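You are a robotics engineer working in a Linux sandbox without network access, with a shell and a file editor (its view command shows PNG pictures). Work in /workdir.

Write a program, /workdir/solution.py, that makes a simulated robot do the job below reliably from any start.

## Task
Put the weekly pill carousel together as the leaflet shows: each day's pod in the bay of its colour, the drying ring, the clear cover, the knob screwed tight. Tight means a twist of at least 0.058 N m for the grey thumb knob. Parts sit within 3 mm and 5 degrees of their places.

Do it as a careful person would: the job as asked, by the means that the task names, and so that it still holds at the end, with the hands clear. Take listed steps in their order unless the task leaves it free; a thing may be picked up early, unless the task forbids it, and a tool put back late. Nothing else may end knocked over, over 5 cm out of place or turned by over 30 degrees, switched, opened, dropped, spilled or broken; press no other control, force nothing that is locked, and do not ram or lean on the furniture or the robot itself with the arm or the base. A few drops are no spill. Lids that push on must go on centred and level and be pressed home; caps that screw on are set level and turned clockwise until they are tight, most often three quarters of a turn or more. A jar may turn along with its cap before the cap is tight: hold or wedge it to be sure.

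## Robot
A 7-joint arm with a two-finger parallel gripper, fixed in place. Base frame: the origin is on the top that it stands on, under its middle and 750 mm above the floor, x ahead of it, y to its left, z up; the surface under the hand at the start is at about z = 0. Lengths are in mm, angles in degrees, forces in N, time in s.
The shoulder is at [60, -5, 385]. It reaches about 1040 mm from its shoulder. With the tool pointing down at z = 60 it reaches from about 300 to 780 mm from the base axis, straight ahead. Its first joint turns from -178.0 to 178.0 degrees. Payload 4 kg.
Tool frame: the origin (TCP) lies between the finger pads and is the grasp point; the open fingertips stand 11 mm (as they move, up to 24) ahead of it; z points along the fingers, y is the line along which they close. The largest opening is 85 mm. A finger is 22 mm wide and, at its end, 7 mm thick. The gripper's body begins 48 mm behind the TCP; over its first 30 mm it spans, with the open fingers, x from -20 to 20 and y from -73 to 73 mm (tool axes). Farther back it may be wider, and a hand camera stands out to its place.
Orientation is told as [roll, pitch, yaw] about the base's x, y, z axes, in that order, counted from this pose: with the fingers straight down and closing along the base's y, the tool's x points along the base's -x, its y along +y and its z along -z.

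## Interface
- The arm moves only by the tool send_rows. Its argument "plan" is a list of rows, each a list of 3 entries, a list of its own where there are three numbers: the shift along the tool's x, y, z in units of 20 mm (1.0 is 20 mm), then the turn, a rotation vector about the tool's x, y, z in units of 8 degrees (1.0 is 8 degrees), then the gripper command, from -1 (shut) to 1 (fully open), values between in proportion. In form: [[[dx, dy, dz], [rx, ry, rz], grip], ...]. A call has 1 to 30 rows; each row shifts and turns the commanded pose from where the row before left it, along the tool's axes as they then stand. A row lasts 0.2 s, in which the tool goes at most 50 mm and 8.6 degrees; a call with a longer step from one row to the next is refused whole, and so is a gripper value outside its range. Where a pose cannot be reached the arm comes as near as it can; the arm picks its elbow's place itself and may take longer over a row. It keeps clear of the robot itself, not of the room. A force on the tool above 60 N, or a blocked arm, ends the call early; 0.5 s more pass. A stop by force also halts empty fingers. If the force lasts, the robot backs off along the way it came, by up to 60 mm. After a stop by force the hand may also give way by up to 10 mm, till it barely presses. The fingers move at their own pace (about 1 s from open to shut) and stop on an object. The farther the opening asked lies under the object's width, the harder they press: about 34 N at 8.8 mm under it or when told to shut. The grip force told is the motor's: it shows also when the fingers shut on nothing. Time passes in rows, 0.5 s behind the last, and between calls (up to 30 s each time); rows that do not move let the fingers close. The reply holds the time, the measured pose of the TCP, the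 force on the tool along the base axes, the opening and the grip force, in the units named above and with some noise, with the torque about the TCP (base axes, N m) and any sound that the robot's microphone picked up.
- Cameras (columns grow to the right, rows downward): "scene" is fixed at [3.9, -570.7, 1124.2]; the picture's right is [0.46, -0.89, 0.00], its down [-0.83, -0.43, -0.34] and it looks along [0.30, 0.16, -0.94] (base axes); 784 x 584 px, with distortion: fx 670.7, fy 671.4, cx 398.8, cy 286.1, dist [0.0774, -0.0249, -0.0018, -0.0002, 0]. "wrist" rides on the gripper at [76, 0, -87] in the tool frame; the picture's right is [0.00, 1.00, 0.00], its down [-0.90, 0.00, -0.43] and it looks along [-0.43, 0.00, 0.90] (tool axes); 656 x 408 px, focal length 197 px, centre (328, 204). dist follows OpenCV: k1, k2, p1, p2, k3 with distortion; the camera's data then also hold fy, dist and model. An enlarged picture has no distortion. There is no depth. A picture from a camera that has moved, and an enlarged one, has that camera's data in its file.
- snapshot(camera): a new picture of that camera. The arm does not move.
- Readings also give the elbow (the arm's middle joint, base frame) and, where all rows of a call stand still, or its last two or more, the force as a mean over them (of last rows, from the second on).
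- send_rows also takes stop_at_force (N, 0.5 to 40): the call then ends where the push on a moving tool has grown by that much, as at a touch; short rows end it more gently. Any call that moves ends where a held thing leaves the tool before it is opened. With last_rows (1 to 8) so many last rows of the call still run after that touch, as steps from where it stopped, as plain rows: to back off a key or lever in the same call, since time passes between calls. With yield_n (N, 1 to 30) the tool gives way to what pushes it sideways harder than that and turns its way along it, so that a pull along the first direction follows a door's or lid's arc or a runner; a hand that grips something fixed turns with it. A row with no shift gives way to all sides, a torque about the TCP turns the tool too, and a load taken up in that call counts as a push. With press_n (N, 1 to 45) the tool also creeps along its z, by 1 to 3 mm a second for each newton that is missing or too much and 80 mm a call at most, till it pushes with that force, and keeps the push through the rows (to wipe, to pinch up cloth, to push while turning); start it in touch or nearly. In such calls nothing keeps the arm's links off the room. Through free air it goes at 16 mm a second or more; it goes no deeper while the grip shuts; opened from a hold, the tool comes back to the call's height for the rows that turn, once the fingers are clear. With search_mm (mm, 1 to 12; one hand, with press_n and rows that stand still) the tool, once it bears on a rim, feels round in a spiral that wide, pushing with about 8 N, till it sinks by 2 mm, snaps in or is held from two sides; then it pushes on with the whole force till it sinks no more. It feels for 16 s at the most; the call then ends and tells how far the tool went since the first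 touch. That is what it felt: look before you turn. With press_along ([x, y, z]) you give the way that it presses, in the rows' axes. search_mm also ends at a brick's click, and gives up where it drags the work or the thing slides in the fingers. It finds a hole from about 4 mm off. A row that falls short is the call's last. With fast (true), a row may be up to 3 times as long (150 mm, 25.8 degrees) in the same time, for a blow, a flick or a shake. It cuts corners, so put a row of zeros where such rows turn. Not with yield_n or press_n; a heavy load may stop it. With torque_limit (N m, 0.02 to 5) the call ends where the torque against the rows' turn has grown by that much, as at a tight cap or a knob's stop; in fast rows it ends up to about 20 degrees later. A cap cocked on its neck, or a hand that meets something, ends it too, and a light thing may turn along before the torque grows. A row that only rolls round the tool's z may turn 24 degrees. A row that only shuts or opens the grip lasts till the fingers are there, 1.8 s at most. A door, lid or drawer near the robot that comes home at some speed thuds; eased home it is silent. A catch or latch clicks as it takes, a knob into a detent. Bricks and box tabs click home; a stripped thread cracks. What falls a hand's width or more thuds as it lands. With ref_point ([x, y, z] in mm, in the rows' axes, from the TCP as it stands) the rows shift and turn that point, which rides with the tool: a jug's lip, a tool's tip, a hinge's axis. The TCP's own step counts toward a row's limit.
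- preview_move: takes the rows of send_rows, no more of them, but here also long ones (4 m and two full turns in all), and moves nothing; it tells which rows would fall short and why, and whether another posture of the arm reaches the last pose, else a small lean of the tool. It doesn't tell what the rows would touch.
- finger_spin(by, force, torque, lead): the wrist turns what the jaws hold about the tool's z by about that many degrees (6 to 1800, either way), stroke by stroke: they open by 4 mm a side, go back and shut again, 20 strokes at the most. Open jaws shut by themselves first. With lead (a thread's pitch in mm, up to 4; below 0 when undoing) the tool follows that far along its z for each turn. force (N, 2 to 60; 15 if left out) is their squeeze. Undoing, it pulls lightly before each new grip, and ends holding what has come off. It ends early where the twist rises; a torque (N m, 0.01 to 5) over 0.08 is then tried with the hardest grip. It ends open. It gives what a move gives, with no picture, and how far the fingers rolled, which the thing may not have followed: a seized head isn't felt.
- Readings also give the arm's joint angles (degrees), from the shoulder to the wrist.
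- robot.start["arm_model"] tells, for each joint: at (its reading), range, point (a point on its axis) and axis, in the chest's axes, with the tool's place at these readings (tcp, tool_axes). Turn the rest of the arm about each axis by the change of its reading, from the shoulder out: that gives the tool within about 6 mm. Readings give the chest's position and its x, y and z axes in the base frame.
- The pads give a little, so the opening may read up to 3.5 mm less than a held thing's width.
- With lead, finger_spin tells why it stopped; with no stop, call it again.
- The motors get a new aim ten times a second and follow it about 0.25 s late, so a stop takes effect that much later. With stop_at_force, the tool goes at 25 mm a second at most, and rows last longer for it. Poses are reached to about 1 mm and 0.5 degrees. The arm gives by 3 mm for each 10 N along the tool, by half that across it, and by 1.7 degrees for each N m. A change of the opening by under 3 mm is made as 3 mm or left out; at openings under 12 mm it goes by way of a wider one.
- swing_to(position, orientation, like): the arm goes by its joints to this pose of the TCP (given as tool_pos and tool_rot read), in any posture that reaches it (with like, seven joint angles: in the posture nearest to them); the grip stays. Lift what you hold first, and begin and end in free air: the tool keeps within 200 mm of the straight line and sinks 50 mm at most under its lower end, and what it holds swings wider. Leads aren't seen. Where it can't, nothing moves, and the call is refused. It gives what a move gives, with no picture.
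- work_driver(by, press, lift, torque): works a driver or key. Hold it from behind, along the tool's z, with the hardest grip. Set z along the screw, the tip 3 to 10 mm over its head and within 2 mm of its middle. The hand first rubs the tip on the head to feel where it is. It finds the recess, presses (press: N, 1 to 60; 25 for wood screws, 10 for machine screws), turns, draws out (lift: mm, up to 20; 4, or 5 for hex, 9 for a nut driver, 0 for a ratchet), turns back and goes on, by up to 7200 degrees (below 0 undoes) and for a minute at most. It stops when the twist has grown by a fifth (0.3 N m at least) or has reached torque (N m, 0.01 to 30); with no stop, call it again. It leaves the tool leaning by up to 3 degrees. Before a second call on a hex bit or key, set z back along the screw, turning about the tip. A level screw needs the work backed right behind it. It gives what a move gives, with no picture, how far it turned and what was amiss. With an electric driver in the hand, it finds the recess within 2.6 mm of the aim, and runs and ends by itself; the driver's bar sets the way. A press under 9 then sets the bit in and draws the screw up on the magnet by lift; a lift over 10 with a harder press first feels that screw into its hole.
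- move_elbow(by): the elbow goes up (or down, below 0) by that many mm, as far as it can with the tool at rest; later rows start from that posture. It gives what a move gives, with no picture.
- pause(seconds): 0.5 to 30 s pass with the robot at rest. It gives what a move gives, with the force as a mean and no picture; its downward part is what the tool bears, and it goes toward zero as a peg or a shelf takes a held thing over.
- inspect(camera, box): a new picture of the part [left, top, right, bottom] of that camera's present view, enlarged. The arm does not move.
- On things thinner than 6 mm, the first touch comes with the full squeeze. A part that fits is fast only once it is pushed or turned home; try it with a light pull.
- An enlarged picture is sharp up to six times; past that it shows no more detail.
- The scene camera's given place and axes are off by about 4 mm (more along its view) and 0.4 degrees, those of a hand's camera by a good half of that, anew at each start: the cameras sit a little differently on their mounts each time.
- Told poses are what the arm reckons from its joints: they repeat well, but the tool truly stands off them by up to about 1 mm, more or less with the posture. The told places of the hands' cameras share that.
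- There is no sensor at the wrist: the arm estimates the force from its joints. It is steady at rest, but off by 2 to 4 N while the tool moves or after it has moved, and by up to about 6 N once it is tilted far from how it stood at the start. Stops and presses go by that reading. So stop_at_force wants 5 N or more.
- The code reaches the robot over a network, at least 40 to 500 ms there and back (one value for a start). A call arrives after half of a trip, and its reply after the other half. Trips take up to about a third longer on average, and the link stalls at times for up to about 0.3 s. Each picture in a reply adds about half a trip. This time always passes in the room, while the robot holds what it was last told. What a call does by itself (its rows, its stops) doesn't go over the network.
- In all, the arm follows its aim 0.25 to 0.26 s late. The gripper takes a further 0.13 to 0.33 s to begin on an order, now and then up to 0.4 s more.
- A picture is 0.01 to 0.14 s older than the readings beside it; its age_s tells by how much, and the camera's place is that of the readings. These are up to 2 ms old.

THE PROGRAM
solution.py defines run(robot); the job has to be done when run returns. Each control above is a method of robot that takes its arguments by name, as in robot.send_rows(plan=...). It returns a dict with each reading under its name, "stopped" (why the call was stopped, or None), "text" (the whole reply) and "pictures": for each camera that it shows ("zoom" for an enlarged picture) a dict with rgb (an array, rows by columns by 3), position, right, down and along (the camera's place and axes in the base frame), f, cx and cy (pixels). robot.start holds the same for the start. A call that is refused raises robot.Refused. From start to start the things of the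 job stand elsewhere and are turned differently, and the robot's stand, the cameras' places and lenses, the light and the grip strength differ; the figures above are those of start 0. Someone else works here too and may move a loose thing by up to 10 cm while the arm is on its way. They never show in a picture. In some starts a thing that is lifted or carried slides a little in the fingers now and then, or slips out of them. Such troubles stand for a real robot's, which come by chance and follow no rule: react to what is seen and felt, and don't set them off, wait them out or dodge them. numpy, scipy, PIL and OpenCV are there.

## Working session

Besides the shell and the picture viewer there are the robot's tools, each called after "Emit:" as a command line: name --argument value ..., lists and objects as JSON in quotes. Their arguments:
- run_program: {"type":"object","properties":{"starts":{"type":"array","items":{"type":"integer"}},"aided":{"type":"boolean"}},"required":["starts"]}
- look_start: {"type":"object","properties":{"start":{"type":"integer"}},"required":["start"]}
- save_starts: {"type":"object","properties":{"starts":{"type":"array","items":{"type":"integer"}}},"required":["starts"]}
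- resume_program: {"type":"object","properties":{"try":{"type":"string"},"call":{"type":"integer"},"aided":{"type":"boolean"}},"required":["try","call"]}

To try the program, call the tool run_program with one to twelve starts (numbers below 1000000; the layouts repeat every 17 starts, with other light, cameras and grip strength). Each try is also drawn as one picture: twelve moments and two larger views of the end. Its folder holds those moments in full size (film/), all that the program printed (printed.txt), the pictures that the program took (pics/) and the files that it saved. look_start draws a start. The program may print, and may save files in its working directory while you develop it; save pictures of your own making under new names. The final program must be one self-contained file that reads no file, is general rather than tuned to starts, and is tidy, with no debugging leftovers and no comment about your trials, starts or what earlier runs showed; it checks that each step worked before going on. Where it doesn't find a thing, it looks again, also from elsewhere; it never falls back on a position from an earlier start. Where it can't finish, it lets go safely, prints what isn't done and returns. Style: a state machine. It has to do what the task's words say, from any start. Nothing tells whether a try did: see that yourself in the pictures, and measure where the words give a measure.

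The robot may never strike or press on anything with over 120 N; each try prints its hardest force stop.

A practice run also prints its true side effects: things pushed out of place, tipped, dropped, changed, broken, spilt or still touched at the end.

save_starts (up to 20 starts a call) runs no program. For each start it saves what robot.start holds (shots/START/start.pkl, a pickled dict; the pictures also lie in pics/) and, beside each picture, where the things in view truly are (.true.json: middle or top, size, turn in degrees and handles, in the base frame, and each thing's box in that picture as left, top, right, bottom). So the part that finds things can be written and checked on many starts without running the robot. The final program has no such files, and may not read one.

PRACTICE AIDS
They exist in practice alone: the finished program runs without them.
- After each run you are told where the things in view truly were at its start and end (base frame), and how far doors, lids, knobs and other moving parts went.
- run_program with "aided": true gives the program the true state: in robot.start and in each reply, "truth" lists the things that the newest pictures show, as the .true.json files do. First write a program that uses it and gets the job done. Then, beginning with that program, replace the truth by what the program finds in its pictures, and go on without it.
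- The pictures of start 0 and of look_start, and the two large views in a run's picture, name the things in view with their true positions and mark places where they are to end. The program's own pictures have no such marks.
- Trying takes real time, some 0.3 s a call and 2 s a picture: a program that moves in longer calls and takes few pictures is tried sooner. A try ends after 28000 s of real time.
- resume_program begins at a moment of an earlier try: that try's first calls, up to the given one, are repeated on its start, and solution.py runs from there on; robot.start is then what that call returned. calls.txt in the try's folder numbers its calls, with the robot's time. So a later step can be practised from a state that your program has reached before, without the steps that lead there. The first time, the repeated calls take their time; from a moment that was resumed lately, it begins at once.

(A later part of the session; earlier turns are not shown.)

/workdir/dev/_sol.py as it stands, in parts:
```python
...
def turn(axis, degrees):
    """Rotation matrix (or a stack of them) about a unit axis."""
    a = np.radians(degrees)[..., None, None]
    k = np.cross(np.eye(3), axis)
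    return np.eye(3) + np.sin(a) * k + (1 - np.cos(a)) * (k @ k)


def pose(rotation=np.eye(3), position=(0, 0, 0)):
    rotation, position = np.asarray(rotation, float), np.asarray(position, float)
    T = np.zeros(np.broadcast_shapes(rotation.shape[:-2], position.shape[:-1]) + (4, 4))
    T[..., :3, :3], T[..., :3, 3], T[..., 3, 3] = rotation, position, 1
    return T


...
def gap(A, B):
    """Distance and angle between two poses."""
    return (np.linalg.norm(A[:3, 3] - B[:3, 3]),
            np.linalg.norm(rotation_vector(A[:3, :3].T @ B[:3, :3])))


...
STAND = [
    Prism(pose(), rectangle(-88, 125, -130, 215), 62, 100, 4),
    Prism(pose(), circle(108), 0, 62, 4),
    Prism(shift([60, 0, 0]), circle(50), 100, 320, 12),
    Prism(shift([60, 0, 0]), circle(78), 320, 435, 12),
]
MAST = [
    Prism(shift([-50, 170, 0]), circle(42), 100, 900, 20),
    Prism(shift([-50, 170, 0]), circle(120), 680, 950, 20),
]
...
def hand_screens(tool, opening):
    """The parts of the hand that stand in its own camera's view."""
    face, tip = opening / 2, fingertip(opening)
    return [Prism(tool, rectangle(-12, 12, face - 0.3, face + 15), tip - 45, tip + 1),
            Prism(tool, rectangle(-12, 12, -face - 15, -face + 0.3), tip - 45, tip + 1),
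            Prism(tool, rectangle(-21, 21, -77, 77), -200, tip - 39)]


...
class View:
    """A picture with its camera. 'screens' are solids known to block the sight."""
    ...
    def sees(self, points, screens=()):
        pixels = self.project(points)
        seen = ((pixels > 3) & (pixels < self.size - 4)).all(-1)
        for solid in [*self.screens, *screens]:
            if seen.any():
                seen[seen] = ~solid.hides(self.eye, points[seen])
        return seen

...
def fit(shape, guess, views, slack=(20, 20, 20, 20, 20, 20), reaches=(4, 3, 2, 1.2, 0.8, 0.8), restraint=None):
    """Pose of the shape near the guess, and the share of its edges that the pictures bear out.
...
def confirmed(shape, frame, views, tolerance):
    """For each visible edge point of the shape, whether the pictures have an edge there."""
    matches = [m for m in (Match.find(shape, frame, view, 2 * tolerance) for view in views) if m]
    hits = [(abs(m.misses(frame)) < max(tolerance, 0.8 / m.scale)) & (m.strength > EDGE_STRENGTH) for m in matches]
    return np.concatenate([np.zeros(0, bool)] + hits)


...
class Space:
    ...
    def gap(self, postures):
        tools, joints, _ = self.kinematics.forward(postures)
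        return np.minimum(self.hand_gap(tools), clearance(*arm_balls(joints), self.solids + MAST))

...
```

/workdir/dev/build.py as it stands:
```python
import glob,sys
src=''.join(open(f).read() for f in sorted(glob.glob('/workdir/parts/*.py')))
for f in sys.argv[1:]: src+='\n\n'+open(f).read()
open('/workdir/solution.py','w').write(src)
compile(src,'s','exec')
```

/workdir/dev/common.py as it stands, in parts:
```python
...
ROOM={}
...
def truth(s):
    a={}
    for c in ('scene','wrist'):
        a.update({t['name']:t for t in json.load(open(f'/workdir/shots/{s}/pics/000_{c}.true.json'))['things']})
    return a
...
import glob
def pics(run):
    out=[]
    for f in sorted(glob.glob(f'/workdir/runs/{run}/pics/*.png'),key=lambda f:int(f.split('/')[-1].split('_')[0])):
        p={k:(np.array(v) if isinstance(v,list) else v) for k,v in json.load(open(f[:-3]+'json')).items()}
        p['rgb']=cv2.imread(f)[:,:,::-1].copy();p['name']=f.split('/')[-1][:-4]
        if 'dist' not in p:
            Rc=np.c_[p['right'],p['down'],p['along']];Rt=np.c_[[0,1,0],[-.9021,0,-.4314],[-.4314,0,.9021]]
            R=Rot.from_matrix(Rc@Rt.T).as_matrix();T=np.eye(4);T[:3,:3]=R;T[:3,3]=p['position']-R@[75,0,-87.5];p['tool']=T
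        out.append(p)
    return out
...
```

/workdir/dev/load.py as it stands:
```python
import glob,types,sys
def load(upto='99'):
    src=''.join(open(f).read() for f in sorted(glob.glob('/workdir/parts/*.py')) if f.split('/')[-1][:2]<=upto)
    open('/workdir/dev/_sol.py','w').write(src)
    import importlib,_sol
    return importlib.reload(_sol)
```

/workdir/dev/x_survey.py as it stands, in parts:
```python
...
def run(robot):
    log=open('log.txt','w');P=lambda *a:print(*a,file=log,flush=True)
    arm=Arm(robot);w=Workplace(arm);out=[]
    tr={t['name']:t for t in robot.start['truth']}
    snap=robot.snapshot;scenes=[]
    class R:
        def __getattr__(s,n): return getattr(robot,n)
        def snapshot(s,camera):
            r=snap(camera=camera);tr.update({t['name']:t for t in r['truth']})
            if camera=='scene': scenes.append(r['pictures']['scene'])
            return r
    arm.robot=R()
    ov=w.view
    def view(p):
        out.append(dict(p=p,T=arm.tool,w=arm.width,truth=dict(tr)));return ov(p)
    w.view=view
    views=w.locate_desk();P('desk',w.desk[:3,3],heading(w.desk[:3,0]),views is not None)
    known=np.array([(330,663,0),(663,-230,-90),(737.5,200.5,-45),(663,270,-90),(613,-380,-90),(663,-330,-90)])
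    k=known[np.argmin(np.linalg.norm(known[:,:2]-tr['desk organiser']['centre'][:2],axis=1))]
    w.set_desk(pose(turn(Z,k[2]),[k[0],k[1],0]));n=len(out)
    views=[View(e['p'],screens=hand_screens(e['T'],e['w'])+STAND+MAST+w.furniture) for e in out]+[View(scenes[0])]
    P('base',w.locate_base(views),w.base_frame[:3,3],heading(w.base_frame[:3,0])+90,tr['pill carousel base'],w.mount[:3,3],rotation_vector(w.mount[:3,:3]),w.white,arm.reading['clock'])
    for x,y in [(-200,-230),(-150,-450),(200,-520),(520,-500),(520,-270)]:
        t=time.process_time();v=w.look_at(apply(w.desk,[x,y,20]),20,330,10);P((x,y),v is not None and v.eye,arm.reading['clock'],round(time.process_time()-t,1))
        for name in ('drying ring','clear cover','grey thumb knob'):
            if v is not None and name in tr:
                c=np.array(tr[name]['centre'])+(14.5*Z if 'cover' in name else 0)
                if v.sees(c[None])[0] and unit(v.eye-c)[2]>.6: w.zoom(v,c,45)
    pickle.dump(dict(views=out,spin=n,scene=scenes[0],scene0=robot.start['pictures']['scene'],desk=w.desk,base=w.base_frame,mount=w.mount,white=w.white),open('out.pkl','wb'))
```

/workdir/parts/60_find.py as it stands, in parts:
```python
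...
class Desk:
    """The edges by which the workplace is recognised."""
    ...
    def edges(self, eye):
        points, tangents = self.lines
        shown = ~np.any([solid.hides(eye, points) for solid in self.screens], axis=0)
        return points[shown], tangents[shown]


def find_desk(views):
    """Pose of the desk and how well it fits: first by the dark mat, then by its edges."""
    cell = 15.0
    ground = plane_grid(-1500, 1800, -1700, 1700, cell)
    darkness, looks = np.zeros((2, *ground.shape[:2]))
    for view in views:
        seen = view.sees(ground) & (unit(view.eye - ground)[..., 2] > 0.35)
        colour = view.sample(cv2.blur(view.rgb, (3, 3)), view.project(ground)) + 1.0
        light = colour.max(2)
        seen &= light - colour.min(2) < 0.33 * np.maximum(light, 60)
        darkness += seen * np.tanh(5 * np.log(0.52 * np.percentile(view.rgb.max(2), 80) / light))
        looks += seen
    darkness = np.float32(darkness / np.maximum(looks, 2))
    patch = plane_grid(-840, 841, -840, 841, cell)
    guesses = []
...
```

Emit:
run_program --starts '[34,35,36,37,38,39,40,41,42]' --aided true

```text
start 34: the program crashed; ended at 14 s after 6 calls; force stops 0; side effects: none; picture: runs/007_start34/film.png
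truly, at the start (base frame, mm): pill carousel base middle [394.0, -383.0, 40.0], turned -90.0 degrees; monday pod middle [251.0, -367.0, 17.0], turned 64.0 degrees; tuesday pod middle [252.0, -190.0, 26.0], turned 177.0 degrees; wednesday pod middle [204.0, -718.0, 26.0], turned 35.0 degrees; thursday pod middle [348.0, -185.0, 26.0], turned 18.0 degrees; friday pod middle [518.0, -204.0, 17.0], turned 27.0 degrees; saturday pod middle [131.0, -244.0, 17.0], turned 118.0 degrees; sunday pod middle [426.0, -55.0, 26.0], turned 161.0 degrees; drying ring middle [181.0, -397.0, 12.0], turned -102.0 degrees; clear cover middle [376.0, -753.0, 31.0], turned 114.0 degrees; grey thumb knob middle [200.0, -801.0, 15.0], turned -29.0 degrees; cover board middle [316.0, -688.0, 5.0], turned -93.0 degrees; binder clip middle [250.0, -828.0, 398.0], turned -10.0 degrees; binder clip jaw middle [249.0, -835.0, 406.0], turned to -0.0 degrees (shut 0.0, open 40.0); carousel leaflet middle [615.0, -608.0, 134.0], turned -92.0 degrees; pod board middle [335.0, -120.0, 5.0], turned -90.0 degrees
truly, at the end (base frame, mm): pill carousel base middle [394.0, -383.0, 40.0], turned -90.0 degrees; monday pod middle [251.0, -367.0, 17.0], turned 64.0 degrees; tuesday pod middle [252.0, -190.0, 26.0], turned 177.0 degrees; wednesday pod middle [204.0, -718.0, 26.0], turned 35.0 degrees; thursday pod middle [348.0, -185.0, 26.0], turned 18.0 degrees; saturday pod middle [131.0, -244.0, 17.0], turned 118.0 degrees; sunday pod middle [426.0, -55.0, 26.0], turned 161.0 degrees; drying ring middle [181.0, -397.0, 12.0], turned -102.0 degrees; clear cover middle [376.0, -753.0, 31.0], turned 114.0 degrees; grey thumb knob middle [200.0, -801.0, 15.0], turned -29.0 degrees; cover board middle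 [316.0, -688.0, 5.0], turned -93.0 degrees; binder clip middle [250.0, -828.0, 398.0], turned -10.0 degrees; binder clip jaw middle [249.0, -835.0, 406.0], turned to -0.0 degrees (shut 0.0, open 40.0); carousel leaflet middle [615.0, -608.0, 134.0], turned -92.0 degrees; pod board middle [335.0, -120.0, 5.0], turned -90.0 degrees
truly, parts that move: binder clip jaw turns from 0 (shut) to 40 (open) degrees: -0 at the start, -0 to -0 on the way, -0 at the end
Traceback (most recent call last):
  File "solution.py", line 1172, in run
    k=known[np.argmin(np.linalg.norm(known[:,:2]-tr['desk organiser']['centre'][:2],axis=1))]
                                                 ~~^^^^^^^^^^^^^^^^^^
KeyError: 'desk organiser'

start 35: the program crashed; ended at 20 s after 6 calls; force stops 0; side effects: none; picture: runs/007_start35/film.png
truly, at the start (base frame, mm): pill carousel base middle [464.0, 352.0, 40.0], turned 0.0 degrees; monday pod middle [105.0, 386.0, 22.0], turned 179.0 degrees; tuesday pod middle [314.0, 261.0, 26.0], turned 119.0 degrees; wednesday pod middle [563.0, 82.0, 17.0], turned 48.0 degrees; thursday pod middle [109.0, 309.0, 23.0], turned -177.0 degrees; friday pod middle [301.0, 516.0, 17.0], turned -128.0 degrees; saturday pod middle [397.0, 124.0, 17.0], turned 147.0 degrees; sunday pod middle [198.0, 529.0, 17.0], turned 5.0 degrees; drying ring middle [506.0, 175.0, 12.0], turned 146.0 degrees; clear cover middle [805.0, 377.0, 31.0], turned -110.0 degrees; grey thumb knob middle [767.0, 161.0, 18.0], turned 169.0 degrees; binder clip middle [928.0, 250.0, 398.0], turned 80.0 degrees; binder clip jaw middle [935.0, 249.0, 406.0], turned to -0.0 degrees (shut 0.0, open 40.0); cover board middle [801.0, 307.0, 5.0], turned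 -16.0 degrees; carousel leaflet middle [701.0, 610.0, 134.0], turned 0.0 degrees
truly, at the end (base frame, mm): pill carousel base middle [464.0, 352.0, 40.0], turned 0.0 degrees; monday pod middle [105.0, 386.0, 22.0], turned 179.0 degrees; tuesday pod middle [314.0, 261.0, 26.0], turned 119.0 degrees; wednesday pod middle [563.0, 82.0, 17.0], turned 48.0 degrees; thursday pod middle [109.0, 309.0, 23.0], turned -177.0 degrees; friday pod middle [301.0, 516.0, 17.0], turned -128.0 degrees; saturday pod middle [397.0, 124.0, 17.0], turned 147.0 degrees; sunday pod middle [198.0, 529.0, 17.0], turned 5.0 degrees; drying ring middle [506.0, 175.0, 12.0], turned 146.0 degrees; clear cover middle [805.0, 377.0, 31.0], turned -110.0 degrees; grey thumb knob middle [767.0, 161.0, 18.0], turned 169.0 degrees; binder clip middle [928.0, 250.0, 398.0], turned 80.0 degrees; binder clip jaw middle [935.0, 249.0, 406.0], turned to -0.0 degrees (shut 0.0, open 40.0); cover board middle [801.0, 307.0, 5.0], turned -16.0 degrees; carousel leaflet middle [701.0, 610.0, 134.0], turned 0.0 degrees
truly, parts that move: binder clip jaw turns from 0 (shut) to 40 (open) degrees: -0 at the start, -0 to -0 on the way, -0 at the end
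Traceback (most recent call last):
  File "solution.py", line 1172, in run
    k=known[np.argmin(np.linalg.norm(known[:,:2]-tr['desk organiser']['centre'][:2],axis=1))]
                                                 ~~^^^^^^^^^^^^^^^^^^
KeyError: 'desk organiser'

start 36: the program ran to its end; ended at 69 s after 37 calls; force stops 0; side effects: none; picture: runs/007_start36/film.png
truly, at the start (base frame, mm): pill carousel base middle [644.0, -143.0, 40.0], turned -48.0 degrees; monday pod middle [588.0, 39.0, 23.0], turned -127.0 degrees; tuesday pod middle [379.0, 60.0, 26.0], turned -37.0 degrees; wednesday pod middle [511.0, -323.0, 17.0], turned -9.0 degrees; thursday pod middle [459.0, 5.0, 26.0], turned -63.0 degrees; friday pod middle [604.0, 135.0, 17.0], turned 133.0 degrees; saturday pod middle [524.0, -205.0, 17.0], turned 46.0 degrees; sunday pod middle [218.0, -18.0, 17.0], turned 175.0 degrees; drying ring middle [724.0, -317.0, 22.0], turned -169.0 degrees; clear cover middle [761.0, -522.0, 27.0], turned -41.0 degrees; grey thumb knob middle [593.0, -396.0, 9.0], turned 10.0 degrees; pod board middle [428.0, 46.0, 5.0], turned -45.0 degrees; cover board middle [823.0, -314.0, 6.0], turned -46.0 degrees; upper organiser drawer middle [678.0, 256.0, 67.0], slid to 0.0 (shut 0.0, open 130.0); desk organiser middle [737.0, 201.0, 55.0], turned -45.0 degrees
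truly, at the end (base frame, mm): pill carousel base middle [644.0, -143.0, 40.0], turned -48.0 degrees; monday pod middle [588.0, 39.0, 23.0], turned -127.0 degrees; tuesday pod middle [379.0, 60.0, 26.0], turned -37.0 degrees; wednesday pod middle [511.0, -323.0, 17.0], turned -9.0 degrees; thursday pod middle [459.0, 5.0, 26.0], turned -63.0 degrees; saturday pod middle [524.0, -205.0, 17.0], turned 46.0 degrees; sunday pod middle [218.0, -18.0, 17.0], turned 175.0 degrees; drying ring middle [724.0, -317.0, 22.0], turned -169.0 degrees; clear cover middle [761.0, -522.0, 27.0], turned -41.0 degrees; grey thumb knob middle [593.0, -396.0, 9.0], turned 10.0 degrees; cover board middle [823.0, -314.0, 6.0], turned -46.0 degrees; binder clip middle [868.0, -514.0, 398.0], turned 35.0 degrees; carousel leaflet middle [960.0, -72.0, 134.0], turned -45.0 degrees
truly, parts that move: upper organiser drawer slides from 0 (shut) to 130 (open) mm: 0 at the start, 0 to 0 on the way, 0 at the end; lower organiser drawer slides from 0 (shut) to 130 (open) mm: 1.5 at the start, 1.5 to 1.5 on the way, 1.5 at the end

start 37: the program crashed; ended at 15 s after 6 calls; force stops 0; side effects: none; picture: runs/007_start37/film.png
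truly, at the start (base frame, mm): pill carousel base middle [663.0, -142.0, 40.0], turned -58.0 degrees; monday pod middle [290.0, -96.0, 17.0], turned 4.0 degrees; tuesday pod middle [419.0, -32.0, 26.0], turned -3.0 degrees; wednesday pod middle [822.0, -562.0, 26.0], turned 0.0 degrees; thursday pod middle [625.0, 105.0, 17.0], turned -1.0 degrees; friday pod middle [551.0, 169.0, 17.0], turned 158.0 degrees; saturday pod middle [383.0, 80.0, 26.0], turned -135.0 degrees; sunday pod middle [434.0, -228.0, 17.0], turned -81.0 degrees; drying ring middle [483.0, -114.0, 12.0], turned 85.0 degrees; clear cover middle [945.0, -374.0, 31.0], turned 105.0 degrees; grey thumb knob middle [719.0, -272.0, 9.0], turned 138.0 degrees
truly, at the end (base frame, mm): pill carousel base middle [663.0, -142.0, 40.0], turned -58.0 degrees; monday pod middle [290.0, -96.0, 17.0], turned 4.0 degrees; tuesday pod middle [419.0, -32.0, 26.0], turned -3.0 degrees; wednesday pod middle [822.0, -562.0, 26.0], turned 0.0 degrees; thursday pod middle [625.0, 105.0, 17.0], turned -1.0 degrees; friday pod middle [551.0, 169.0, 17.0], turned 158.0 degrees; saturday pod middle [383.0, 80.0, 26.0], turned -135.0 degrees; sunday pod middle [434.0, -228.0, 17.0], turned -81.0 degrees; drying ring middle [483.0, -114.0, 12.0], turned 85.0 degrees; clear cover middle [945.0, -374.0, 31.0], turned 105.0 degrees; grey thumb knob middle [719.0, -272.0, 9.0], turned 138.0 degrees
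Traceback (most recent call last):
  File "solution.py", line 1172, in run
    k=known[np.argmin(np.linalg.norm(known[:,:2]-tr['desk organiser']['centre'][:2],axis=1))]
                                                 ~~^^^^^^^^^^^^^^^^^^
KeyError: 'desk organiser'

start 38: the program crashed; ended at 15 s after 6 calls; force stops 0; side effects: none; picture: runs/007_start38/film.png
truly, at the start (base frame, mm): pill carousel base middle [485.0, 389.0, 40.0], turned -10.0 degrees; monday pod middle [143.0, 572.0, 17.0], turned 89.0 degrees; tuesday pod middle [179.0, 318.0, 26.0], turned -152.0 degrees; wednesday pod middle [720.0, 444.0, 26.0], turned 134.0 degrees; thursday pod middle [198.0, 471.0, 26.0], turned 0.0 degrees; friday pod middle [195.0, 208.0, 17.0], turned 71.0 degrees; saturday pod middle [558.0, 235.0, 17.0], turned 0.0 degrees; sunday pod middle [453.0, 194.0, 17.0], turned 8.0 degrees; drying ring middle [674.0, 106.0, 12.0], turned 28.0 degrees; clear cover middle [916.0, 365.0, 31.0], turned 155.0 degrees; grey thumb knob middle [646.0, 376.0, 9.0], turned -8.0 degrees
truly, at the end (base frame, mm): pill carousel base middle [485.0, 389.0, 40.0], turned -10.0 degrees; monday pod middle [143.0, 572.0, 17.0], turned 89.0 degrees; tuesday pod middle [179.0, 318.0, 26.0], turned -152.0 degrees; wednesday pod middle [720.0, 444.0, 26.0], turned 134.0 degrees; thursday pod middle [198.0, 471.0, 26.0], turned 0.0 degrees; friday pod middle [195.0, 208.0, 17.0], turned 71.0 degrees; saturday pod middle [558.0, 235.0, 17.0], turned 0.0 degrees; sunday pod middle [453.0, 194.0, 17.0], turned 8.0 degrees; drying ring middle [674.0, 106.0, 12.0], turned 28.0 degrees; clear cover middle [916.0, 365.0, 31.0], turned 155.0 degrees; grey thumb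 knob middle [646.0, 376.0, 9.0], turned -8.0 degrees
Traceback (most recent call last):
  File "solution.py", line 1172, in run
    k=known[np.argmin(np.linalg.norm(known[:,:2]-tr['desk organiser']['centre'][:2],axis=1))]
                                                 ~~^^^^^^^^^^^^^^^^^^
KeyError: 'desk organiser'

start 39: the program crashed; ended at 21 s after 6 calls; force stops 0; side effects: none; picture: runs/007_start39/film.png
truly, at the start (base frame, mm): pill carousel base middle [499.0, 345.0, 40.0], turned 10.0 degrees; monday pod middle [177.0, 427.0, 26.0], turned 144.0 degrees; tuesday pod middle [128.0, 313.0, 26.0], turned 23.0 degrees; wednesday pod middle [913.0, 206.0, 26.0], turned -53.0 degrees; thursday pod middle [381.0, 481.0, 17.0], turned -89.0 degrees; friday pod middle [401.0, 79.0, 17.0], turned -157.0 degrees; saturday pod middle [351.0, 370.0, 22.0], turned 123.0 degrees; sunday pod middle [398.0, 188.0, 17.0], turned -89.0 degrees; drying ring middle [492.0, 183.0, 12.0], turned -104.0 degrees; clear cover middle [729.0, 399.0, 30.0], turned 93.0 degrees; grey thumb knob middle [568.0, 196.0, 9.0], turned 34.0 degrees; pod board middle [229.0, 324.0, 5.0], turned -2.0 degrees
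truly, at the end (base frame, mm): pill carousel base middle [499.0, 345.0, 40.0], turned 10.0 degrees; monday pod middle [177.0, 427.0, 26.0], turned 144.0 degrees; tuesday pod middle [128.0, 313.0, 26.0], turned 23.0 degrees; wednesday pod middle [913.0, 206.0, 26.0], turned -53.0 degrees; thursday pod middle [381.0, 481.0, 17.0], turned -89.0 degrees; friday pod middle [401.0, 79.0, 17.0], turned -157.0 degrees; saturday pod middle [351.0, 370.0, 22.0], turned 123.0 degrees; sunday pod middle [398.0, 188.0, 17.0], turned -89.0 degrees; drying ring middle [492.0, 183.0, 12.0], turned -104.0 degrees; clear cover middle [729.0, 399.0, 30.0], turned 93.0 degrees; grey thumb knob middle [568.0, 196.0, 9.0], turned 34.0 degrees; pod board middle [229.0, 324.0, 5.0], turned -2.0 degrees
Traceback (most recent call last):
  File "solution.py", line 1172, in run
    k=known[np.argmin(np.linalg.norm(known[:,:2]-tr['desk organiser']['centre'][:2],axis=1))]
                                                 ~~^^^^^^^^^^^^^^^^^^
KeyError: 'desk organiser'

start 40: the program ran to its end; ended at 71 s after 38 calls; force stops 0; side effects: none; picture: runs/007_start40/film.png
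truly, at the start (base frame, mm): pill carousel base middle [384.0, -406.0, 40.0], turned -98.0 degrees; monday pod middle [413.0, -253.0, 20.0], turned 166.0 degrees; tuesday pod middle [448.0, -38.0, 22.0], turned 173.0 degrees; wednesday pod middle [442.0, -768.0, 26.0], turned 137.0 degrees; thursday pod middle [320.0, -26.0, 26.0], turned 165.0 degrees; friday pod middle [158.0, -330.0, 17.0], turned -39.0 degrees; saturday pod middle [210.0, -199.0, 26.0], turned -5.0 degrees; sunday pod middle [482.0, -142.0, 17.0], turned -104.0 degrees; drying ring middle [234.0, -504.0, 12.0], turned -73.0 degrees; clear cover middle [405.0, -612.0, 31.0], turned -103.0 degrees; grey thumb knob middle [199.0, -746.0, 15.0], turned -171.0 degrees; upper organiser drawer middle [660.0, -148.0, 67.0], slid to 0.0 (shut 0.0, open 130.0); desk organiser middle [663.0, -230.0, 55.0], turned -90.0 degrees; lower organiser drawer middle [659.0, -148.0, 17.0], slid to 1.5 (shut 0.0, open 130.0); pod board middle [297.0, -119.0, 5.0], turned -93.0 degrees; clear tape middle [296.0, 36.0, 9.0]
truly, at the end (base frame, mm): pill carousel base middle [384.0, -406.0, 40.0], turned -98.0 degrees; monday pod middle [413.0, -253.0, 20.0], turned 166.0 degrees; tuesday pod middle [448.0, -38.0, 22.0], turned 173.0 degrees; wednesday pod middle [442.0, -768.0, 26.0], turned 137.0 degrees; thursday pod middle [320.0, -26.0, 26.0], turned 165.0 degrees; friday pod middle [158.0, -330.0, 17.0], turned -39.0 degrees; saturday pod middle [210.0, -199.0, 26.0], turned -5.0 degrees; sunday pod middle [482.0, -142.0, 17.0], turned -104.0 degrees; drying ring middle [234.0, -504.0, 12.0], turned -73.0 degrees; clear cover middle [405.0, -612.0, 31.0], turned -103.0 degrees; grey thumb knob middle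 [199.0, -746.0, 15.0], turned -171.0 degrees; cover board middle [356.0, -664.0, 5.0], turned -89.0 degrees; binder clip middle [250.0, -828.0, 398.0], turned -10.0 degrees; binder clip jaw middle [249.0, -835.0, 406.0], turned to -0.0 degrees (shut 0.0, open 40.0); oil dropper bottle middle [380.0, -910.0, 430.0], turned -172.0 degrees; muscle gel tube middle [310.0, -910.0, 446.0], turned 180.0 degrees
truly, parts that move: upper organiser drawer slides from 0 (shut) to 130 (open) mm: 0 at the start, 0 to 0 on the way, 0 at the end; lower organiser drawer slides from 0 (shut) to 130 (open) mm: 1.5 at the start, 1.5 to 1.5 on the way, 1.5 at the end; binder clip jaw turns from 0 (shut) to 40 (open) degrees: -0 at the start, -0 to -0 on the way, -0 at the end

start 41: the program crashed; ended at 15 s after 6 calls; force stops 0; side effects: none; picture: runs/007_start41/film.png
truly, at the start (base frame, mm): pill carousel base middle [634.0, -130.0, 40.0], turned -47.0 degrees; monday pod middle [340.0, -166.0, 17.0], turned -62.0 degrees; tuesday pod middle [568.0, 178.0, 17.0], turned 31.0 degrees; wednesday pod middle [642.0, -300.0, 17.0], turned 135.0 degrees; thursday pod middle [381.0, 11.0, 26.0], turned 60.0 degrees; friday pod middle [463.0, -324.0, 17.0], turned 28.0 degrees; saturday pod middle [413.0, 158.0, 17.0], turned -167.0 degrees; sunday pod middle [545.0, 1.0, 26.0], turned -174.0 degrees; drying ring middle [548.0, -375.0, 12.0], turned 162.0 degrees; clear cover middle [930.0, -397.0, 31.0], turned -161.0 degrees; grey thumb knob middle [594.0, -462.0, 9.0], turned -61.0 degrees; pod board middle [433.0, 5.0, 5.0], turned -45.0 degrees
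truly, at the end (base frame, mm): pill carousel base middle [634.0, -130.0, 40.0], turned -47.0 degrees; monday pod middle [340.0, -166.0, 17.0], turned -62.0 degrees; tuesday pod middle [568.0, 178.0, 17.0], turned 31.0 degrees; wednesday pod middle [642.0, -300.0, 17.0], turned 135.0 degrees; thursday pod middle [381.0, 11.0, 26.0], turned 60.0 degrees; friday pod middle [463.0, -324.0, 17.0], turned 28.0 degrees; saturday pod middle [413.0, 158.0, 17.0], turned -167.0 degrees; sunday pod middle [545.0, 1.0, 26.0], turned -174.0 degrees; drying ring middle [548.0, -375.0, 12.0], turned 162.0 degrees; clear cover middle [930.0, -397.0, 31.0], turned -161.0 degrees; grey thumb knob middle [594.0, -462.0, 9.0], turned -61.0 degrees; pod board middle [433.0, 5.0, 5.0], turned -45.0 degrees
Traceback (most recent call last):
  File "solution.py", line 1172, in run
    k=known[np.argmin(np.linalg.norm(known[:,:2]-tr['desk organiser']['centre'][:2],axis=1))]
                                                 ~~^^^^^^^^^^^^^^^^^^
KeyError: 'desk organiser'

start 42: the program ran to its end; ended at 62 s after 37 calls; force stops 0; side effects: none; picture: runs/007_start42/film.png
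truly, at the start (base frame, mm): pill carousel base middle [491.0, 401.0, 40.0], turned -25.0 degrees; monday pod middle [333.0, 507.0, 17.0], turned -17.0 degrees; tuesday pod middle [496.0, 235.0, 17.0], turned -160.0 degrees; wednesday pod middle [501.0, 135.0, 17.0], turned -5.0 degrees; thursday pod middle [357.0, 123.0, 17.0], turned -123.0 degrees; friday pod middle [176.0, 128.0, 17.0], turned 17.0 degrees; saturday pod middle [289.0, 399.0, 26.0], turned -20.0 degrees; sunday pod middle [103.0, 442.0, 22.0], turned -34.0 degrees; drying ring middle [689.0, 30.0, 12.0], turned 162.0 degrees; clear cover middle [750.0, 411.0, 31.0], turned 9.0 degrees; grey thumb knob middle [584.0, 231.0, 9.0], turned -40.0 degrees; pod board middle [214.0, 348.0, 5.0], turned -4.0 degrees; upper organiser drawer middle [248.0, 660.0, 67.0], slid to 0.0 (shut 0.0, open 130.0); desk organiser middle [330.0, 663.0, 55.0], turned 0.0 degrees; lower organiser drawer middle [248.0, 659.0, 17.0], slid to 1.5 (shut 0.0, open 130.0); carousel leaflet middle [680.0, 628.0, 134.0], turned 0.0 degrees
truly, at the end (base frame, mm): pill carousel base middle [491.0, 401.0, 40.0], turned -25.0 degrees; monday pod middle [333.0, 507.0, 17.0], turned -17.0 degrees; tuesday pod middle [496.0, 235.0, 17.0], turned -160.0 degrees; wednesday pod middle [501.0, 135.0, 17.0], turned -5.0 degrees; friday pod middle [176.0, 128.0, 17.0], turned 17.0 degrees; saturday pod middle [289.0, 399.0, 26.0], turned -20.0 degrees; sunday pod middle [103.0, 442.0, 22.0], turned -34.0 degrees; drying ring middle [689.0, 30.0, 12.0], turned 162.0 degrees; clear cover middle [750.0, 411.0, 31.0], turned 9.0 degrees; grey thumb knob middle [584.0, 231.0, 9.0], turned -40.0 degrees; cover board middle [795.0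, 326.0, 5.0], turned -1.0 degrees; binder clip middle [928.0, 250.0, 398.0], turned 80.0 degrees; carousel leaflet middle [680.0, 628.0, 134.0], turned 0.0 degrees
truly, parts that move: upper organiser drawer slides from 0 (shut) to 130 (open) mm: 0 at the start, 0 to 0 on the way, 0 at the end; lower organiser drawer slides from 0 (shut) to 130 (open) mm: 1.5 at the start, 1.5 to 1.5 on the way, 1.5 at the end
```

```bash
cd /workdir && python3 - <<'E'
import sys;sys.path.insert(0,'dev')
from common import *
L=[(truth(s)['pill carousel base']['centre'][:2],ROOM[s]) for s in range(17)]
s=open('dev/x_survey.py').read()
a=s.index('    known=');b=s.index('    w.set_desk')
s=s[:a]+f"    k=min({L},key=lambda e:np.linalg.norm(np.array(e[0])-b0))[1]\n"+s[b:]
s=s.replace("    snap=robot","    b0=tr['pill carousel base']['centre'][:2]\n    snap=robot")
open('dev/x_survey.py','w').write(s)
print([l[0] for l in L])
E
python3 dev/build.py dev/x_survey.py
```

```text
[[394.0, -383.0], [464.0, 352.0], [644.0, -143.0], [663.0, -142.0], [485.0, 389.0], [499.0, 345.0], [384.0, -405.0], [634.0, -130.0], [491.0, 401.0], [508.0, 364.0], [531.0, 346.0], [337.0, 118.0], [474.0, 394.0], [351.0, -522.0], [502.0, 385.0], [490.0, 391.0], [361.0, -507.0]]
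```

Emit:
run_program --starts '[44,45,48,49,50,54]' --aided true

```text
start 44: the program ran to its end; ended at 63 s after 39 calls; force stops 0; side effects: none; picture: runs/008_start44/film.png
truly, at the start (base frame, mm): pill carousel base middle [531.0, 346.0, 40.0], turned -29.0 degrees; monday pod middle [143.0, 310.0, 26.0], turned 13.0 degrees; tuesday pod middle [172.0, 209.0, 26.0], turned 78.0 degrees; wednesday pod middle [364.0, 290.0, 17.0], turned 129.0 degrees; thursday pod middle [96.0, 507.0, 17.0], turned 45.0 degrees; friday pod middle [305.0, 507.0, 17.0], turned 4.0 degrees; saturday pod middle [325.0, 88.0, 17.0], turned -94.0 degrees; sunday pod middle [202.0, 516.0, 17.0], turned -9.0 degrees; drying ring middle [885.0, 118.0, 12.0], turned 35.0 degrees; clear cover middle [822.0, 406.0, 31.0], turned 17.0 degrees; grey thumb knob middle [721.0, 129.0, 9.0], turned -139.0 degrees; upper organiser drawer middle [248.0, 660.0, 67.0], slid to 0.0 (shut 0.0, open 130.0); pod board middle [197.0, 331.0, 5.0], turned 1.0 degrees; desk organiser middle [330.0, 663.0, 55.0], turned 0.0 degrees; lower organiser drawer middle [248.0, 659.0, 17.0], slid to 1.5 (shut 0.0, open 130.0); clear tape middle [64.0, 296.0, 9.0]
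truly, at the end (base frame, mm): pill carousel base middle [531.0, 346.0, 40.0], turned -29.0 degrees; monday pod middle [143.0, 310.0, 26.0], turned 13.0 degrees; tuesday pod middle [172.0, 209.0, 26.0], turned 78.0 degrees; wednesday pod middle [364.0, 290.0, 17.0], turned 129.0 degrees; thursday pod middle [96.0, 507.0, 17.0], turned 45.0 degrees; friday pod middle [305.0, 507.0, 17.0], turned 4.0 degrees; saturday pod middle [325.0, 88.0, 17.0], turned -94.0 degrees; sunday pod middle [202.0, 516.0, 17.0], turned -9.0 degrees; drying ring middle [885.0, 118.0, 12.0], turned 35.0 degrees; clear cover middle [822.0, 406.0, 31.0], turned 17.0 degrees; grey thumb knob middle [721.0, 129.0, 9.0], turned -139.0 degrees; binder clip middle [928.0, 250.0, 398.0], turned 80.0 degrees; binder clip jaw middle [935.0, 249.0, 406.0], turned to -0.0 degrees (shut 0.0, open 40.0); cover board middle [780.0, 325.0, 5.0], turned 0.0 degrees; muscle gel tube middle [1010.0, 310.0, 446.0], turned -90.0 degrees; oil dropper bottle middle [1010.0, 380.0, 430.0], turned -82.0 degrees
truly, parts that move: upper organiser drawer slides from 0 (shut) to 130 (open) mm: 0 at the start, 0 to 0 on the way, 0 at the end; lower organiser drawer slides from 0 (shut) to 130 (open) mm: 1.5 at the start, 1.5 to 1.5 on the way, 1.5 at the end; binder clip jaw turns from 0 (shut) to 40 (open) degrees: -0 at the start, -0 to -0 on the way, -0 at the end

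start 45: the program ran to its end; ended at 71 s after 36 calls; force stops 0; side effects: none; picture: runs/008_start45/film.png
truly, at the start (base frame, mm): pill carousel base middle [337.0, 118.0, 40.0], turned -90.0 degrees; monday pod middle [511.0, 269.0, 17.0], turned -152.0 degrees; tuesday pod middle [377.0, 477.0, 26.0], turned -70.0 degrees; wednesday pod middle [157.0, 69.0, 17.0], turned 29.0 degrees; thursday pod middle [339.0, 253.0, 17.0], turned 16.0 degrees; friday pod middle [206.0, 205.0, 17.0], turned -4.0 degrees; saturday pod middle [190.0, 324.0, 26.0], turned -159.0 degrees; sunday pod middle [299.0, 448.0, 26.0], turned -144.0 degrees; drying ring middle [164.0, -227.0, 21.0], turned 62.0 degrees; clear cover middle [386.0, -195.0, 31.0], turned -118.0 degrees; grey thumb knob middle [252.0, -353.0, 9.0], turned -28.0 degrees; upper organiser drawer middle [660.0, 352.0, 67.0], slid to 0.0 (shut 0.0, open 130.0); desk organiser middle [663.0, 270.0, 55.0], turned -90.0 degrees; pod board middle [306.0, 387.0, 5.0], turned -80.0 degrees; lower organiser drawer middle [659.0, 352.0, 17.0], slid to 1.5 (shut 0.0, open 130.0)
truly, at the end (base frame, mm): pill carousel base middle [337.0, 118.0, 40.0], turned -90.0 degrees; monday pod middle [511.0, 269.0, 17.0], turned -152.0 degrees; tuesday pod middle [377.0, 477.0, 26.0], turned -70.0 degrees; wednesday pod middle [157.0, 69.0, 17.0], turned 29.0 degrees; thursday pod middle [339.0, 253.0, 17.0], turned 16.0 degrees; friday pod middle [206.0, 205.0, 17.0], turned -4.0 degrees; saturday pod middle [190.0, 324.0, 26.0], turned -159.0 degrees; sunday pod middle [299.0, 448.0, 26.0], turned -144.0 degrees; drying ring middle [164.0, -227.0, 21.0], turned 62.0 degrees; clear cover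 middle [386.0, -195.0, 31.0], turned -118.0 degrees; grey thumb knob middle [252.0, -353.0, 9.0], turned -28.0 degrees; carousel leaflet middle [618.0, -95.0, 134.0], turned -89.0 degrees; cover board middle [307.0, -191.0, 5.0], turned -83.0 degrees
truly, parts that move: upper organiser drawer slides from 0 (shut) to 130 (open) mm: 0 at the start, 0 to 0 on the way, 0 at the end; lower organiser drawer slides from 0 (shut) to 130 (open) mm: 1.5 at the start, 1.5 to 1.5 on the way, 1.5 at the end

start 48: the program ran to its end; ended at 72 s after 37 calls; force stops 0; side effects: none; picture: runs/008_start48/film.png
truly, at the start (base frame, mm): pill carousel base middle [502.0, 385.0, 40.0], turned 8.0 degrees; monday pod middle [345.0, 523.0, 17.0], turned -76.0 degrees; tuesday pod middle [222.0, 251.0, 26.0], turned -76.0 degrees; wednesday pod middle [644.0, 219.0, 28.0], turned 106.0 degrees; thursday pod middle [237.0, 522.0, 17.0], turned 116.0 degrees; friday pod middle [538.0, 207.0, 17.0], turned 54.0 degrees; saturday pod middle [396.0, 121.0, 17.0], turned 144.0 degrees; sunday pod middle [369.0, 354.0, 22.0], turned 177.0 degrees; drying ring middle [819.0, 74.0, 12.0], turned -152.0 degrees; clear cover middle [704.0, 443.0, 31.0], turned 0.0 degrees; grey thumb knob middle [766.0, 196.0, 20.0], turned 119.0 degrees; pod board middle [254.0, 358.0, 5.0], turned -4.0 degrees; cover board middle [749.0, 323.0, 6.0], turned 0.0 degrees
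truly, at the end (base frame, mm): pill carousel base middle [502.0, 385.0, 40.0], turned 8.0 degrees; monday pod middle [345.0, 523.0, 17.0], turned -76.0 degrees; tuesday pod middle [222.0, 251.0, 26.0], turned -76.0 degrees; wednesday pod middle [644.0, 219.0, 28.0], turned 106.0 degrees; thursday pod middle [237.0, 522.0, 17.0], turned 116.0 degrees; friday pod middle [538.0, 207.0, 17.0], turned 54.0 degrees; saturday pod middle [396.0, 121.0, 17.0], turned 144.0 degrees; sunday pod middle [369.0, 354.0, 22.0], turned 177.0 degrees; drying ring middle [819.0, 74.0, 12.0], turned -152.0 degrees; clear cover middle [704.0, 443.0, 31.0], turned 0.0 degrees; grey thumb knob middle [766.0, 196.0, 20.0], turned 119.0 degrees; cover board middle [749.0, 323.0, 6.0], turned 0.0 degrees; binder clip middle [928.0, 250.0, 398.0], turned 80.0 degrees; binder clip jaw middle [935.0, 249.0, 406.0], turned to -0.0 degrees (shut 0.0, open 40.0); oil dropper bottle middle [1010.0, 380.0, 430.0], turned -82.0 degrees; muscle gel tube middle [1010.0, 310.0, 446.0], turned -90.0 degrees
truly, parts that move: upper organiser drawer slides from 0 (shut) to 130 (open) mm: 0 at the start, 0 to 0 on the way, 0 at the end; lower organiser drawer slides from 0 (shut) to 130 (open) mm: 1.5 at the start, 1.5 to 1.5 on the way, 1.5 at the end; binder clip jaw turns from 0 (shut) to 40 (open) degrees: -0 at the start, -0 to -0 on the way, -0 at the end

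start 49: the program crashed; ended at 47 s after 22 calls; force stops 0; side effects: none; picture: runs/008_start49/film.png
truly, at the start (base frame, mm): pill carousel base middle [490.0, 391.0, 40.0], turned -19.0 degrees; monday pod middle [41.0, 444.0, 17.0], turned -42.0 degrees; tuesday pod middle [249.0, 391.0, 26.0], turned 179.0 degrees; wednesday pod middle [652.0, 302.0, 22.0], turned -56.0 degrees; thursday pod middle [327.0, 518.0, 17.0], turned -128.0 degrees; friday pod middle [192.0, 201.0, 26.0], turned 78.0 degrees; saturday pod middle [433.0, 147.0, 17.0], turned -16.0 degrees; sunday pod middle [344.0, 98.0, 17.0], turned -131.0 degrees; drying ring middle [602.0, 215.0, 12.0], turned -120.0 degrees; clear cover middle [854.0, 339.0, 31.0], turned 11.0 degrees; grey thumb knob middle [609.0, 51.0, 9.0], turned -134.0 degrees; pod board middle [244.0, 305.0, 5.0], turned 1.0 degrees; upper organiser drawer middle [248.0, 660.0, 67.0], slid to 0.0 (shut 0.0, open 130.0); clear tape middle [64.0, 296.0, 9.0]; white plastic pouch middle [-2.0, 296.0, 6.0]; lower organiser drawer middle [248.0, 659.0, 17.0], slid to 1.5 (shut 0.0, open 130.0)
truly, at the end (base frame, mm): pill carousel base middle [434.0, 413.0, 40.0], turned -17.0 degrees; monday pod middle [41.0, 444.0, 17.0], turned -42.0 degrees; tuesday pod middle [249.0, 391.0, 26.0], turned 179.0 degrees; wednesday pod middle [652.0, 302.0, 22.0], turned -56.0 degrees; thursday pod middle [327.0, 518.0, 17.0], turned -128.0 degrees; friday pod middle [192.0, 201.0, 26.0], turned 78.0 degrees; saturday pod middle [433.0, 147.0, 17.0], turned -16.0 degrees; drying ring middle [602.0, 215.0, 12.0], turned -120.0 degrees; clear cover middle [854.0, 339.0, 31.0], turned 11.0 degrees;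 grey thumb knob middle [609.0, 51.0, 9.0], turned -134.0 degrees; pod board middle [244.0, 305.0, 5.0], turned 1.0 degrees; cover board middle [780.0, 325.0, 5.0], turned 0.0 degrees; clear tape middle [64.0, 296.0, 9.0]; desk organiser middle [330.0, 663.0, 55.0], turned 0.0 degrees; upper organiser drawer middle [248.0, 660.0, 67.0], slid to 0.0 (shut 0.0, open 130.0)
truly, parts that move: upper organiser drawer slides from 0 (shut) to 130 (open) mm: 0 at the start, 0 to 0 on the way, 0 at the end; lower organiser drawer slides from 0 (shut) to 130 (open) mm: 1.5 at the start, 1.5 to 1.5 on the way, 1.5 at the end
Traceback (most recent call last):
  File "solution.py", line 1175, in run
    P('base',w.locate_base(views),w.base_frame[:3,3],heading(w.base_frame[:3,0])+90,tr['pill carousel base'],w.mount[:3,3],rotation_vector(w.mount[:3,:3]),w.white,arm.reading['clock'])
                                  ~~~~~~~~~~~~^^^^^^
TypeError: 'NoneType' object is not subscriptable

start 50: the program ran to its end; ended at 62 s after 38 calls; force stops 0; side effects: none; picture: runs/008_start50/film.png
truly, at the start (base frame, mm): pill carousel base middle [361.0, -507.0, 40.0], turned -102.0 degrees; monday pod middle [270.0, -340.0, 22.0], turned 128.0 degrees; tuesday pod middle [350.0, -332.0, 24.0], turned -170.0 degrees; wednesday pod middle [198.0, -567.0, 17.0], turned 39.0 degrees; thursday pod middle [512.0, -398.0, 17.0], turned -99.0 degrees; friday pod middle [505.0, -173.0, 17.0], turned 19.0 degrees; saturday pod middle [123.0, -207.0, 17.0], turned 60.0 degrees; sunday pod middle [365.0, -143.0, 26.0], turned -55.0 degrees; drying ring middle [364.0, -633.0, 17.0], turned 175.0 degrees; clear cover middle [382.0, -820.0, 32.0], turned -128.0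 degrees; grey thumb knob middle [127.0, -664.0, 9.0], turned 0.0 degrees
truly, at the end (base frame, mm): pill carousel base middle [361.0, -507.0, 40.0], turned -102.0 degrees; monday pod middle [270.0, -340.0, 22.0], turned 128.0 degrees; tuesday pod middle [350.0, -332.0, 24.0], turned -170.0 degrees; wednesday pod middle [198.0, -567.0, 17.0], turned 39.0 degrees; thursday pod middle [512.0, -398.0, 17.0], turned -99.0 degrees; friday pod middle [505.0, -173.0, 17.0], turned 19.0 degrees; saturday pod middle [123.0, -207.0, 17.0], turned 60.0 degrees; sunday pod middle [365.0, -143.0, 26.0], turned -55.0 degrees; drying ring middle [364.0, -633.0, 17.0], turned 175.0 degrees; clear cover middle [382.0, -820.0, 32.0], turned -128.0 degrees; grey thumb knob middle [127.0, -664.0, 9.0], turned 0.0 degrees; carousel leaflet middle [628.0, -680.0, 134.0], turned -90.0 degrees; cover board middle [319.0, -753.0, 6.0], turned -95.0 degrees; binder clip middle [250.0, -928.0, 398.0], turned -10.0 degrees; binder clip jaw middle [249.0, -935.0, 406.0], turned to -0.0 degrees (shut 0.0, open 40.0); muscle gel tube middle [310.0, -1010.0, 446.0], turned 180.0 degrees
truly, parts that move: upper organiser drawer slides from 0 (shut) to 130 (open) mm: 0 at the start, 0 to 0 on the way, 0 at the end; lower organiser drawer slides from 0 (shut) to 130 (open) mm: 1.5 at the start, 1.5 to 1.5 on the way, 1.5 at the end; binder clip jaw turns from 0 (shut) to 40 (open) degrees: -0 at the start, -0 to -0 on the way, -0 at the end

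start 54: the program ran to its end; ended at 71 s after 36 calls; force stops 0; side effects: none; picture: runs/008_start54/film.png
truly, at the start (base frame, mm): pill carousel base middle [663.0, -142.0, 40.0], turned -58.0 degrees; monday pod middle [290.0, -96.0, 17.0], turned 4.0 degrees; tuesday pod middle [419.0, -32.0, 26.0], turned -3.0 degrees; wednesday pod middle [822.0, -562.0, 26.0], turned 0.0 degrees; thursday pod middle [625.0, 105.0, 17.0], turned -1.0 degrees; friday pod middle [551.0, 169.0, 17.0], turned 158.0 degrees; saturday pod middle [383.0, 80.0, 26.0], turned -135.0 degrees; sunday pod middle [434.0, -228.0, 17.0], turned -81.0 degrees; drying ring middle [483.0, -114.0, 12.0], turned 85.0 degrees; clear cover middle [945.0, -374.0, 31.0], turned 105.0 degrees; grey thumb knob middle [719.0, -272.0, 9.0], turned 138.0 degrees; pod board middle [428.0, 46.0, 5.0], turned -45.0 degrees; upper organiser drawer middle [678.0, 256.0, 67.0], slid to 0.0 (shut 0.0, open 130.0); clear tape middle [290.0, 128.0, 9.0]; desk organiser middle [737.0, 201.0, 55.0], turned -45.0 degrees; lower organiser drawer middle [676.0, 255.0, 17.0], slid to 1.5 (shut 0.0, open 130.0)
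truly, at the end (base frame, mm): pill carousel base middle [663.0, -142.0, 40.0], turned -58.0 degrees; monday pod middle [290.0, -96.0, 17.0], turned 4.0 degrees; wednesday pod middle [822.0, -562.0, 26.0], turned 0.0 degrees; thursday pod middle [625.0, 105.0, 17.0], turned -1.0 degrees; friday pod middle [551.0, 169.0, 17.0], turned 158.0 degrees; saturday pod middle [383.0, 80.0, 26.0], turned -135.0 degrees; sunday pod middle [434.0, -228.0, 17.0], turned -81.0 degrees; drying ring middle [483.0, -114.0, 12.0], turned 85.0 degrees; clear cover middle [945.0, -374.0, 31.0], turned 105.0 degrees; grey thumb knob middle [719.0, -272.0, 9.0], turned 138.0 degrees; cover board middle [830.0, -391.0, 5.0], turned -40.0 degrees; binder clip middle [868.0, -514.0, 398.0], turned 35.0 degrees; binder clip jaw middle [872.0, -520.0, 406.0], turned to -0.0 degrees (shut 0.0, open 40.0); carousel leaflet middle [969.0, -84.0, 134.0], turned -46.0 degrees; makeup brush middle [1070.0, -299.0, 406.0], turned 45.0 degrees; clay mask jar middle [1177.0, -307.0, 415.0], turned -135.0 degrees
truly, parts that move: upper organiser drawer slides from 0 (shut) to 130 (open) mm: 0 at the start, 0 to 0 on the way, 0 at the end; lower organiser drawer slides from 0 (shut) to 130 (open) mm: 1.5 at the start, 1.5 to 1.5 on the way, 1.5 at the end; binder clip jaw turns from 0 (shut) to 40 (open) degrees: -0 at the start, -0 to -0 on the way, -0 at the end
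```

```bash
cd /workdir/dev && cat > t6.py <<'E'
from common import *
from load import load
globals().update(vars(load()))
import time,sys
from multiprocessing import Pool
def one(run):
    s=int(run.split('start')[1])
    P=[p for p in pics(run,8)][2:6];t=time.time()
    V=[View(p,screens=STAND+MAST+hand_screens(p.get('tool',P[2]['tool']),85)) for p in P]
    r=ROOM[s%17];T=pose(turn(Z,r[2]),[r[0],r[1],0]);m=Desk()
    F,q=find_desk(V[:3],V[3]);Tf=fit(m,T,V[:3],(200,200,.01,.001,.001,20),(12,8,8))[0]
    h=confirmed(m,Tf,V[:3],7.);g=confirmed(m,F,V[:3],7.)
    return f"{run} err {F[:2,3]-r[:2]} {gap(F,T)[1]:.1f} q {q:.2f} n {len(g)} | true {h.mean():.2f} n {len(h)} scene {confirmed(m,Tf,V[3:],10.).mean():.2f} t {time.time()-t:.1f}"
if __name__=='__main__':
    cv2.setNumThreads(1)
    runs=[r.split('/')[-1] for p in sys.argv[1:] for r in sorted(glob.glob(f'/workdir/runs/{p}*'))]
    for l in Pool(2).imap(one,runs): print(l,flush=True)
E
sed -i 's/^def pics(run):/def pics(run,n=None):/; s/key=lambda f:int(f.split(.\/.)\[-1\].split(._.)\[0\])):/key=lambda f:int(f.split("\/")[-1].split("_")[0]))[:n]:/' common.py
python3 - <<'E'
s=open('/workdir/parts/60_find.py').read()
s=s.replace('''def find_desk(views):
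    """Pose of the desk and how well it fits: first by the dark mat, then by its edges."""''','''def find_desk(views, scene):
    """Pose of the desk and how well it fits: first by the dark mat, then by its edges in the wrist views."""''')
s=s.replace("    for view in views:\n        seen = view.sees(ground)","    for view in views + [scene]:\n        seen = view.sees(ground)")
open('/workdir/parts/60_find.py','w').write(s)
E
export OMP_NUM_THREADS=1 OPENBLAS_NUM_THREADS=1; python3 t6.py 006 007 008
```

```text
(no output)
```

```bash
cd /workdir/dev && ls ../runs; grep -n "def pics" -A3 common.py; python3 -c "
import glob
print(glob.glob('/workdir/runs/006*'))"; python3 t6.py 006 2>&1 | tail
```

```text
002_start0
003_start1
004_start8
006_start0
006_start11
006_start12
006_start13
006_start5
006_start9
007_start34
007_start35
007_start36
007_start37
007_start38
007_start39
007_start40
007_start41
007_start42
008_start44
008_start45
008_start48
008_start49
008_start50
008_start54
37:def pics(run,n=None):
38-    out=[]
39-    for f in sorted(glob.glob(f'/workdir/runs/{run}/pics/*.png'),key=lambda f:int(f.split("/")[-1].split("_")[0]))[:n]:
40-        p={k:(np.array(v) if isinstance(v,list) else v) for k,v in json.load(open(f[:-3]+'json')).items()}
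['/workdir/runs/006_start11', '/workdir/runs/006_start5', '/workdir/runs/006_start9', '/workdir/runs/006_start12', '/workdir/runs/006_start0', '/workdir/runs/006_start13']
```

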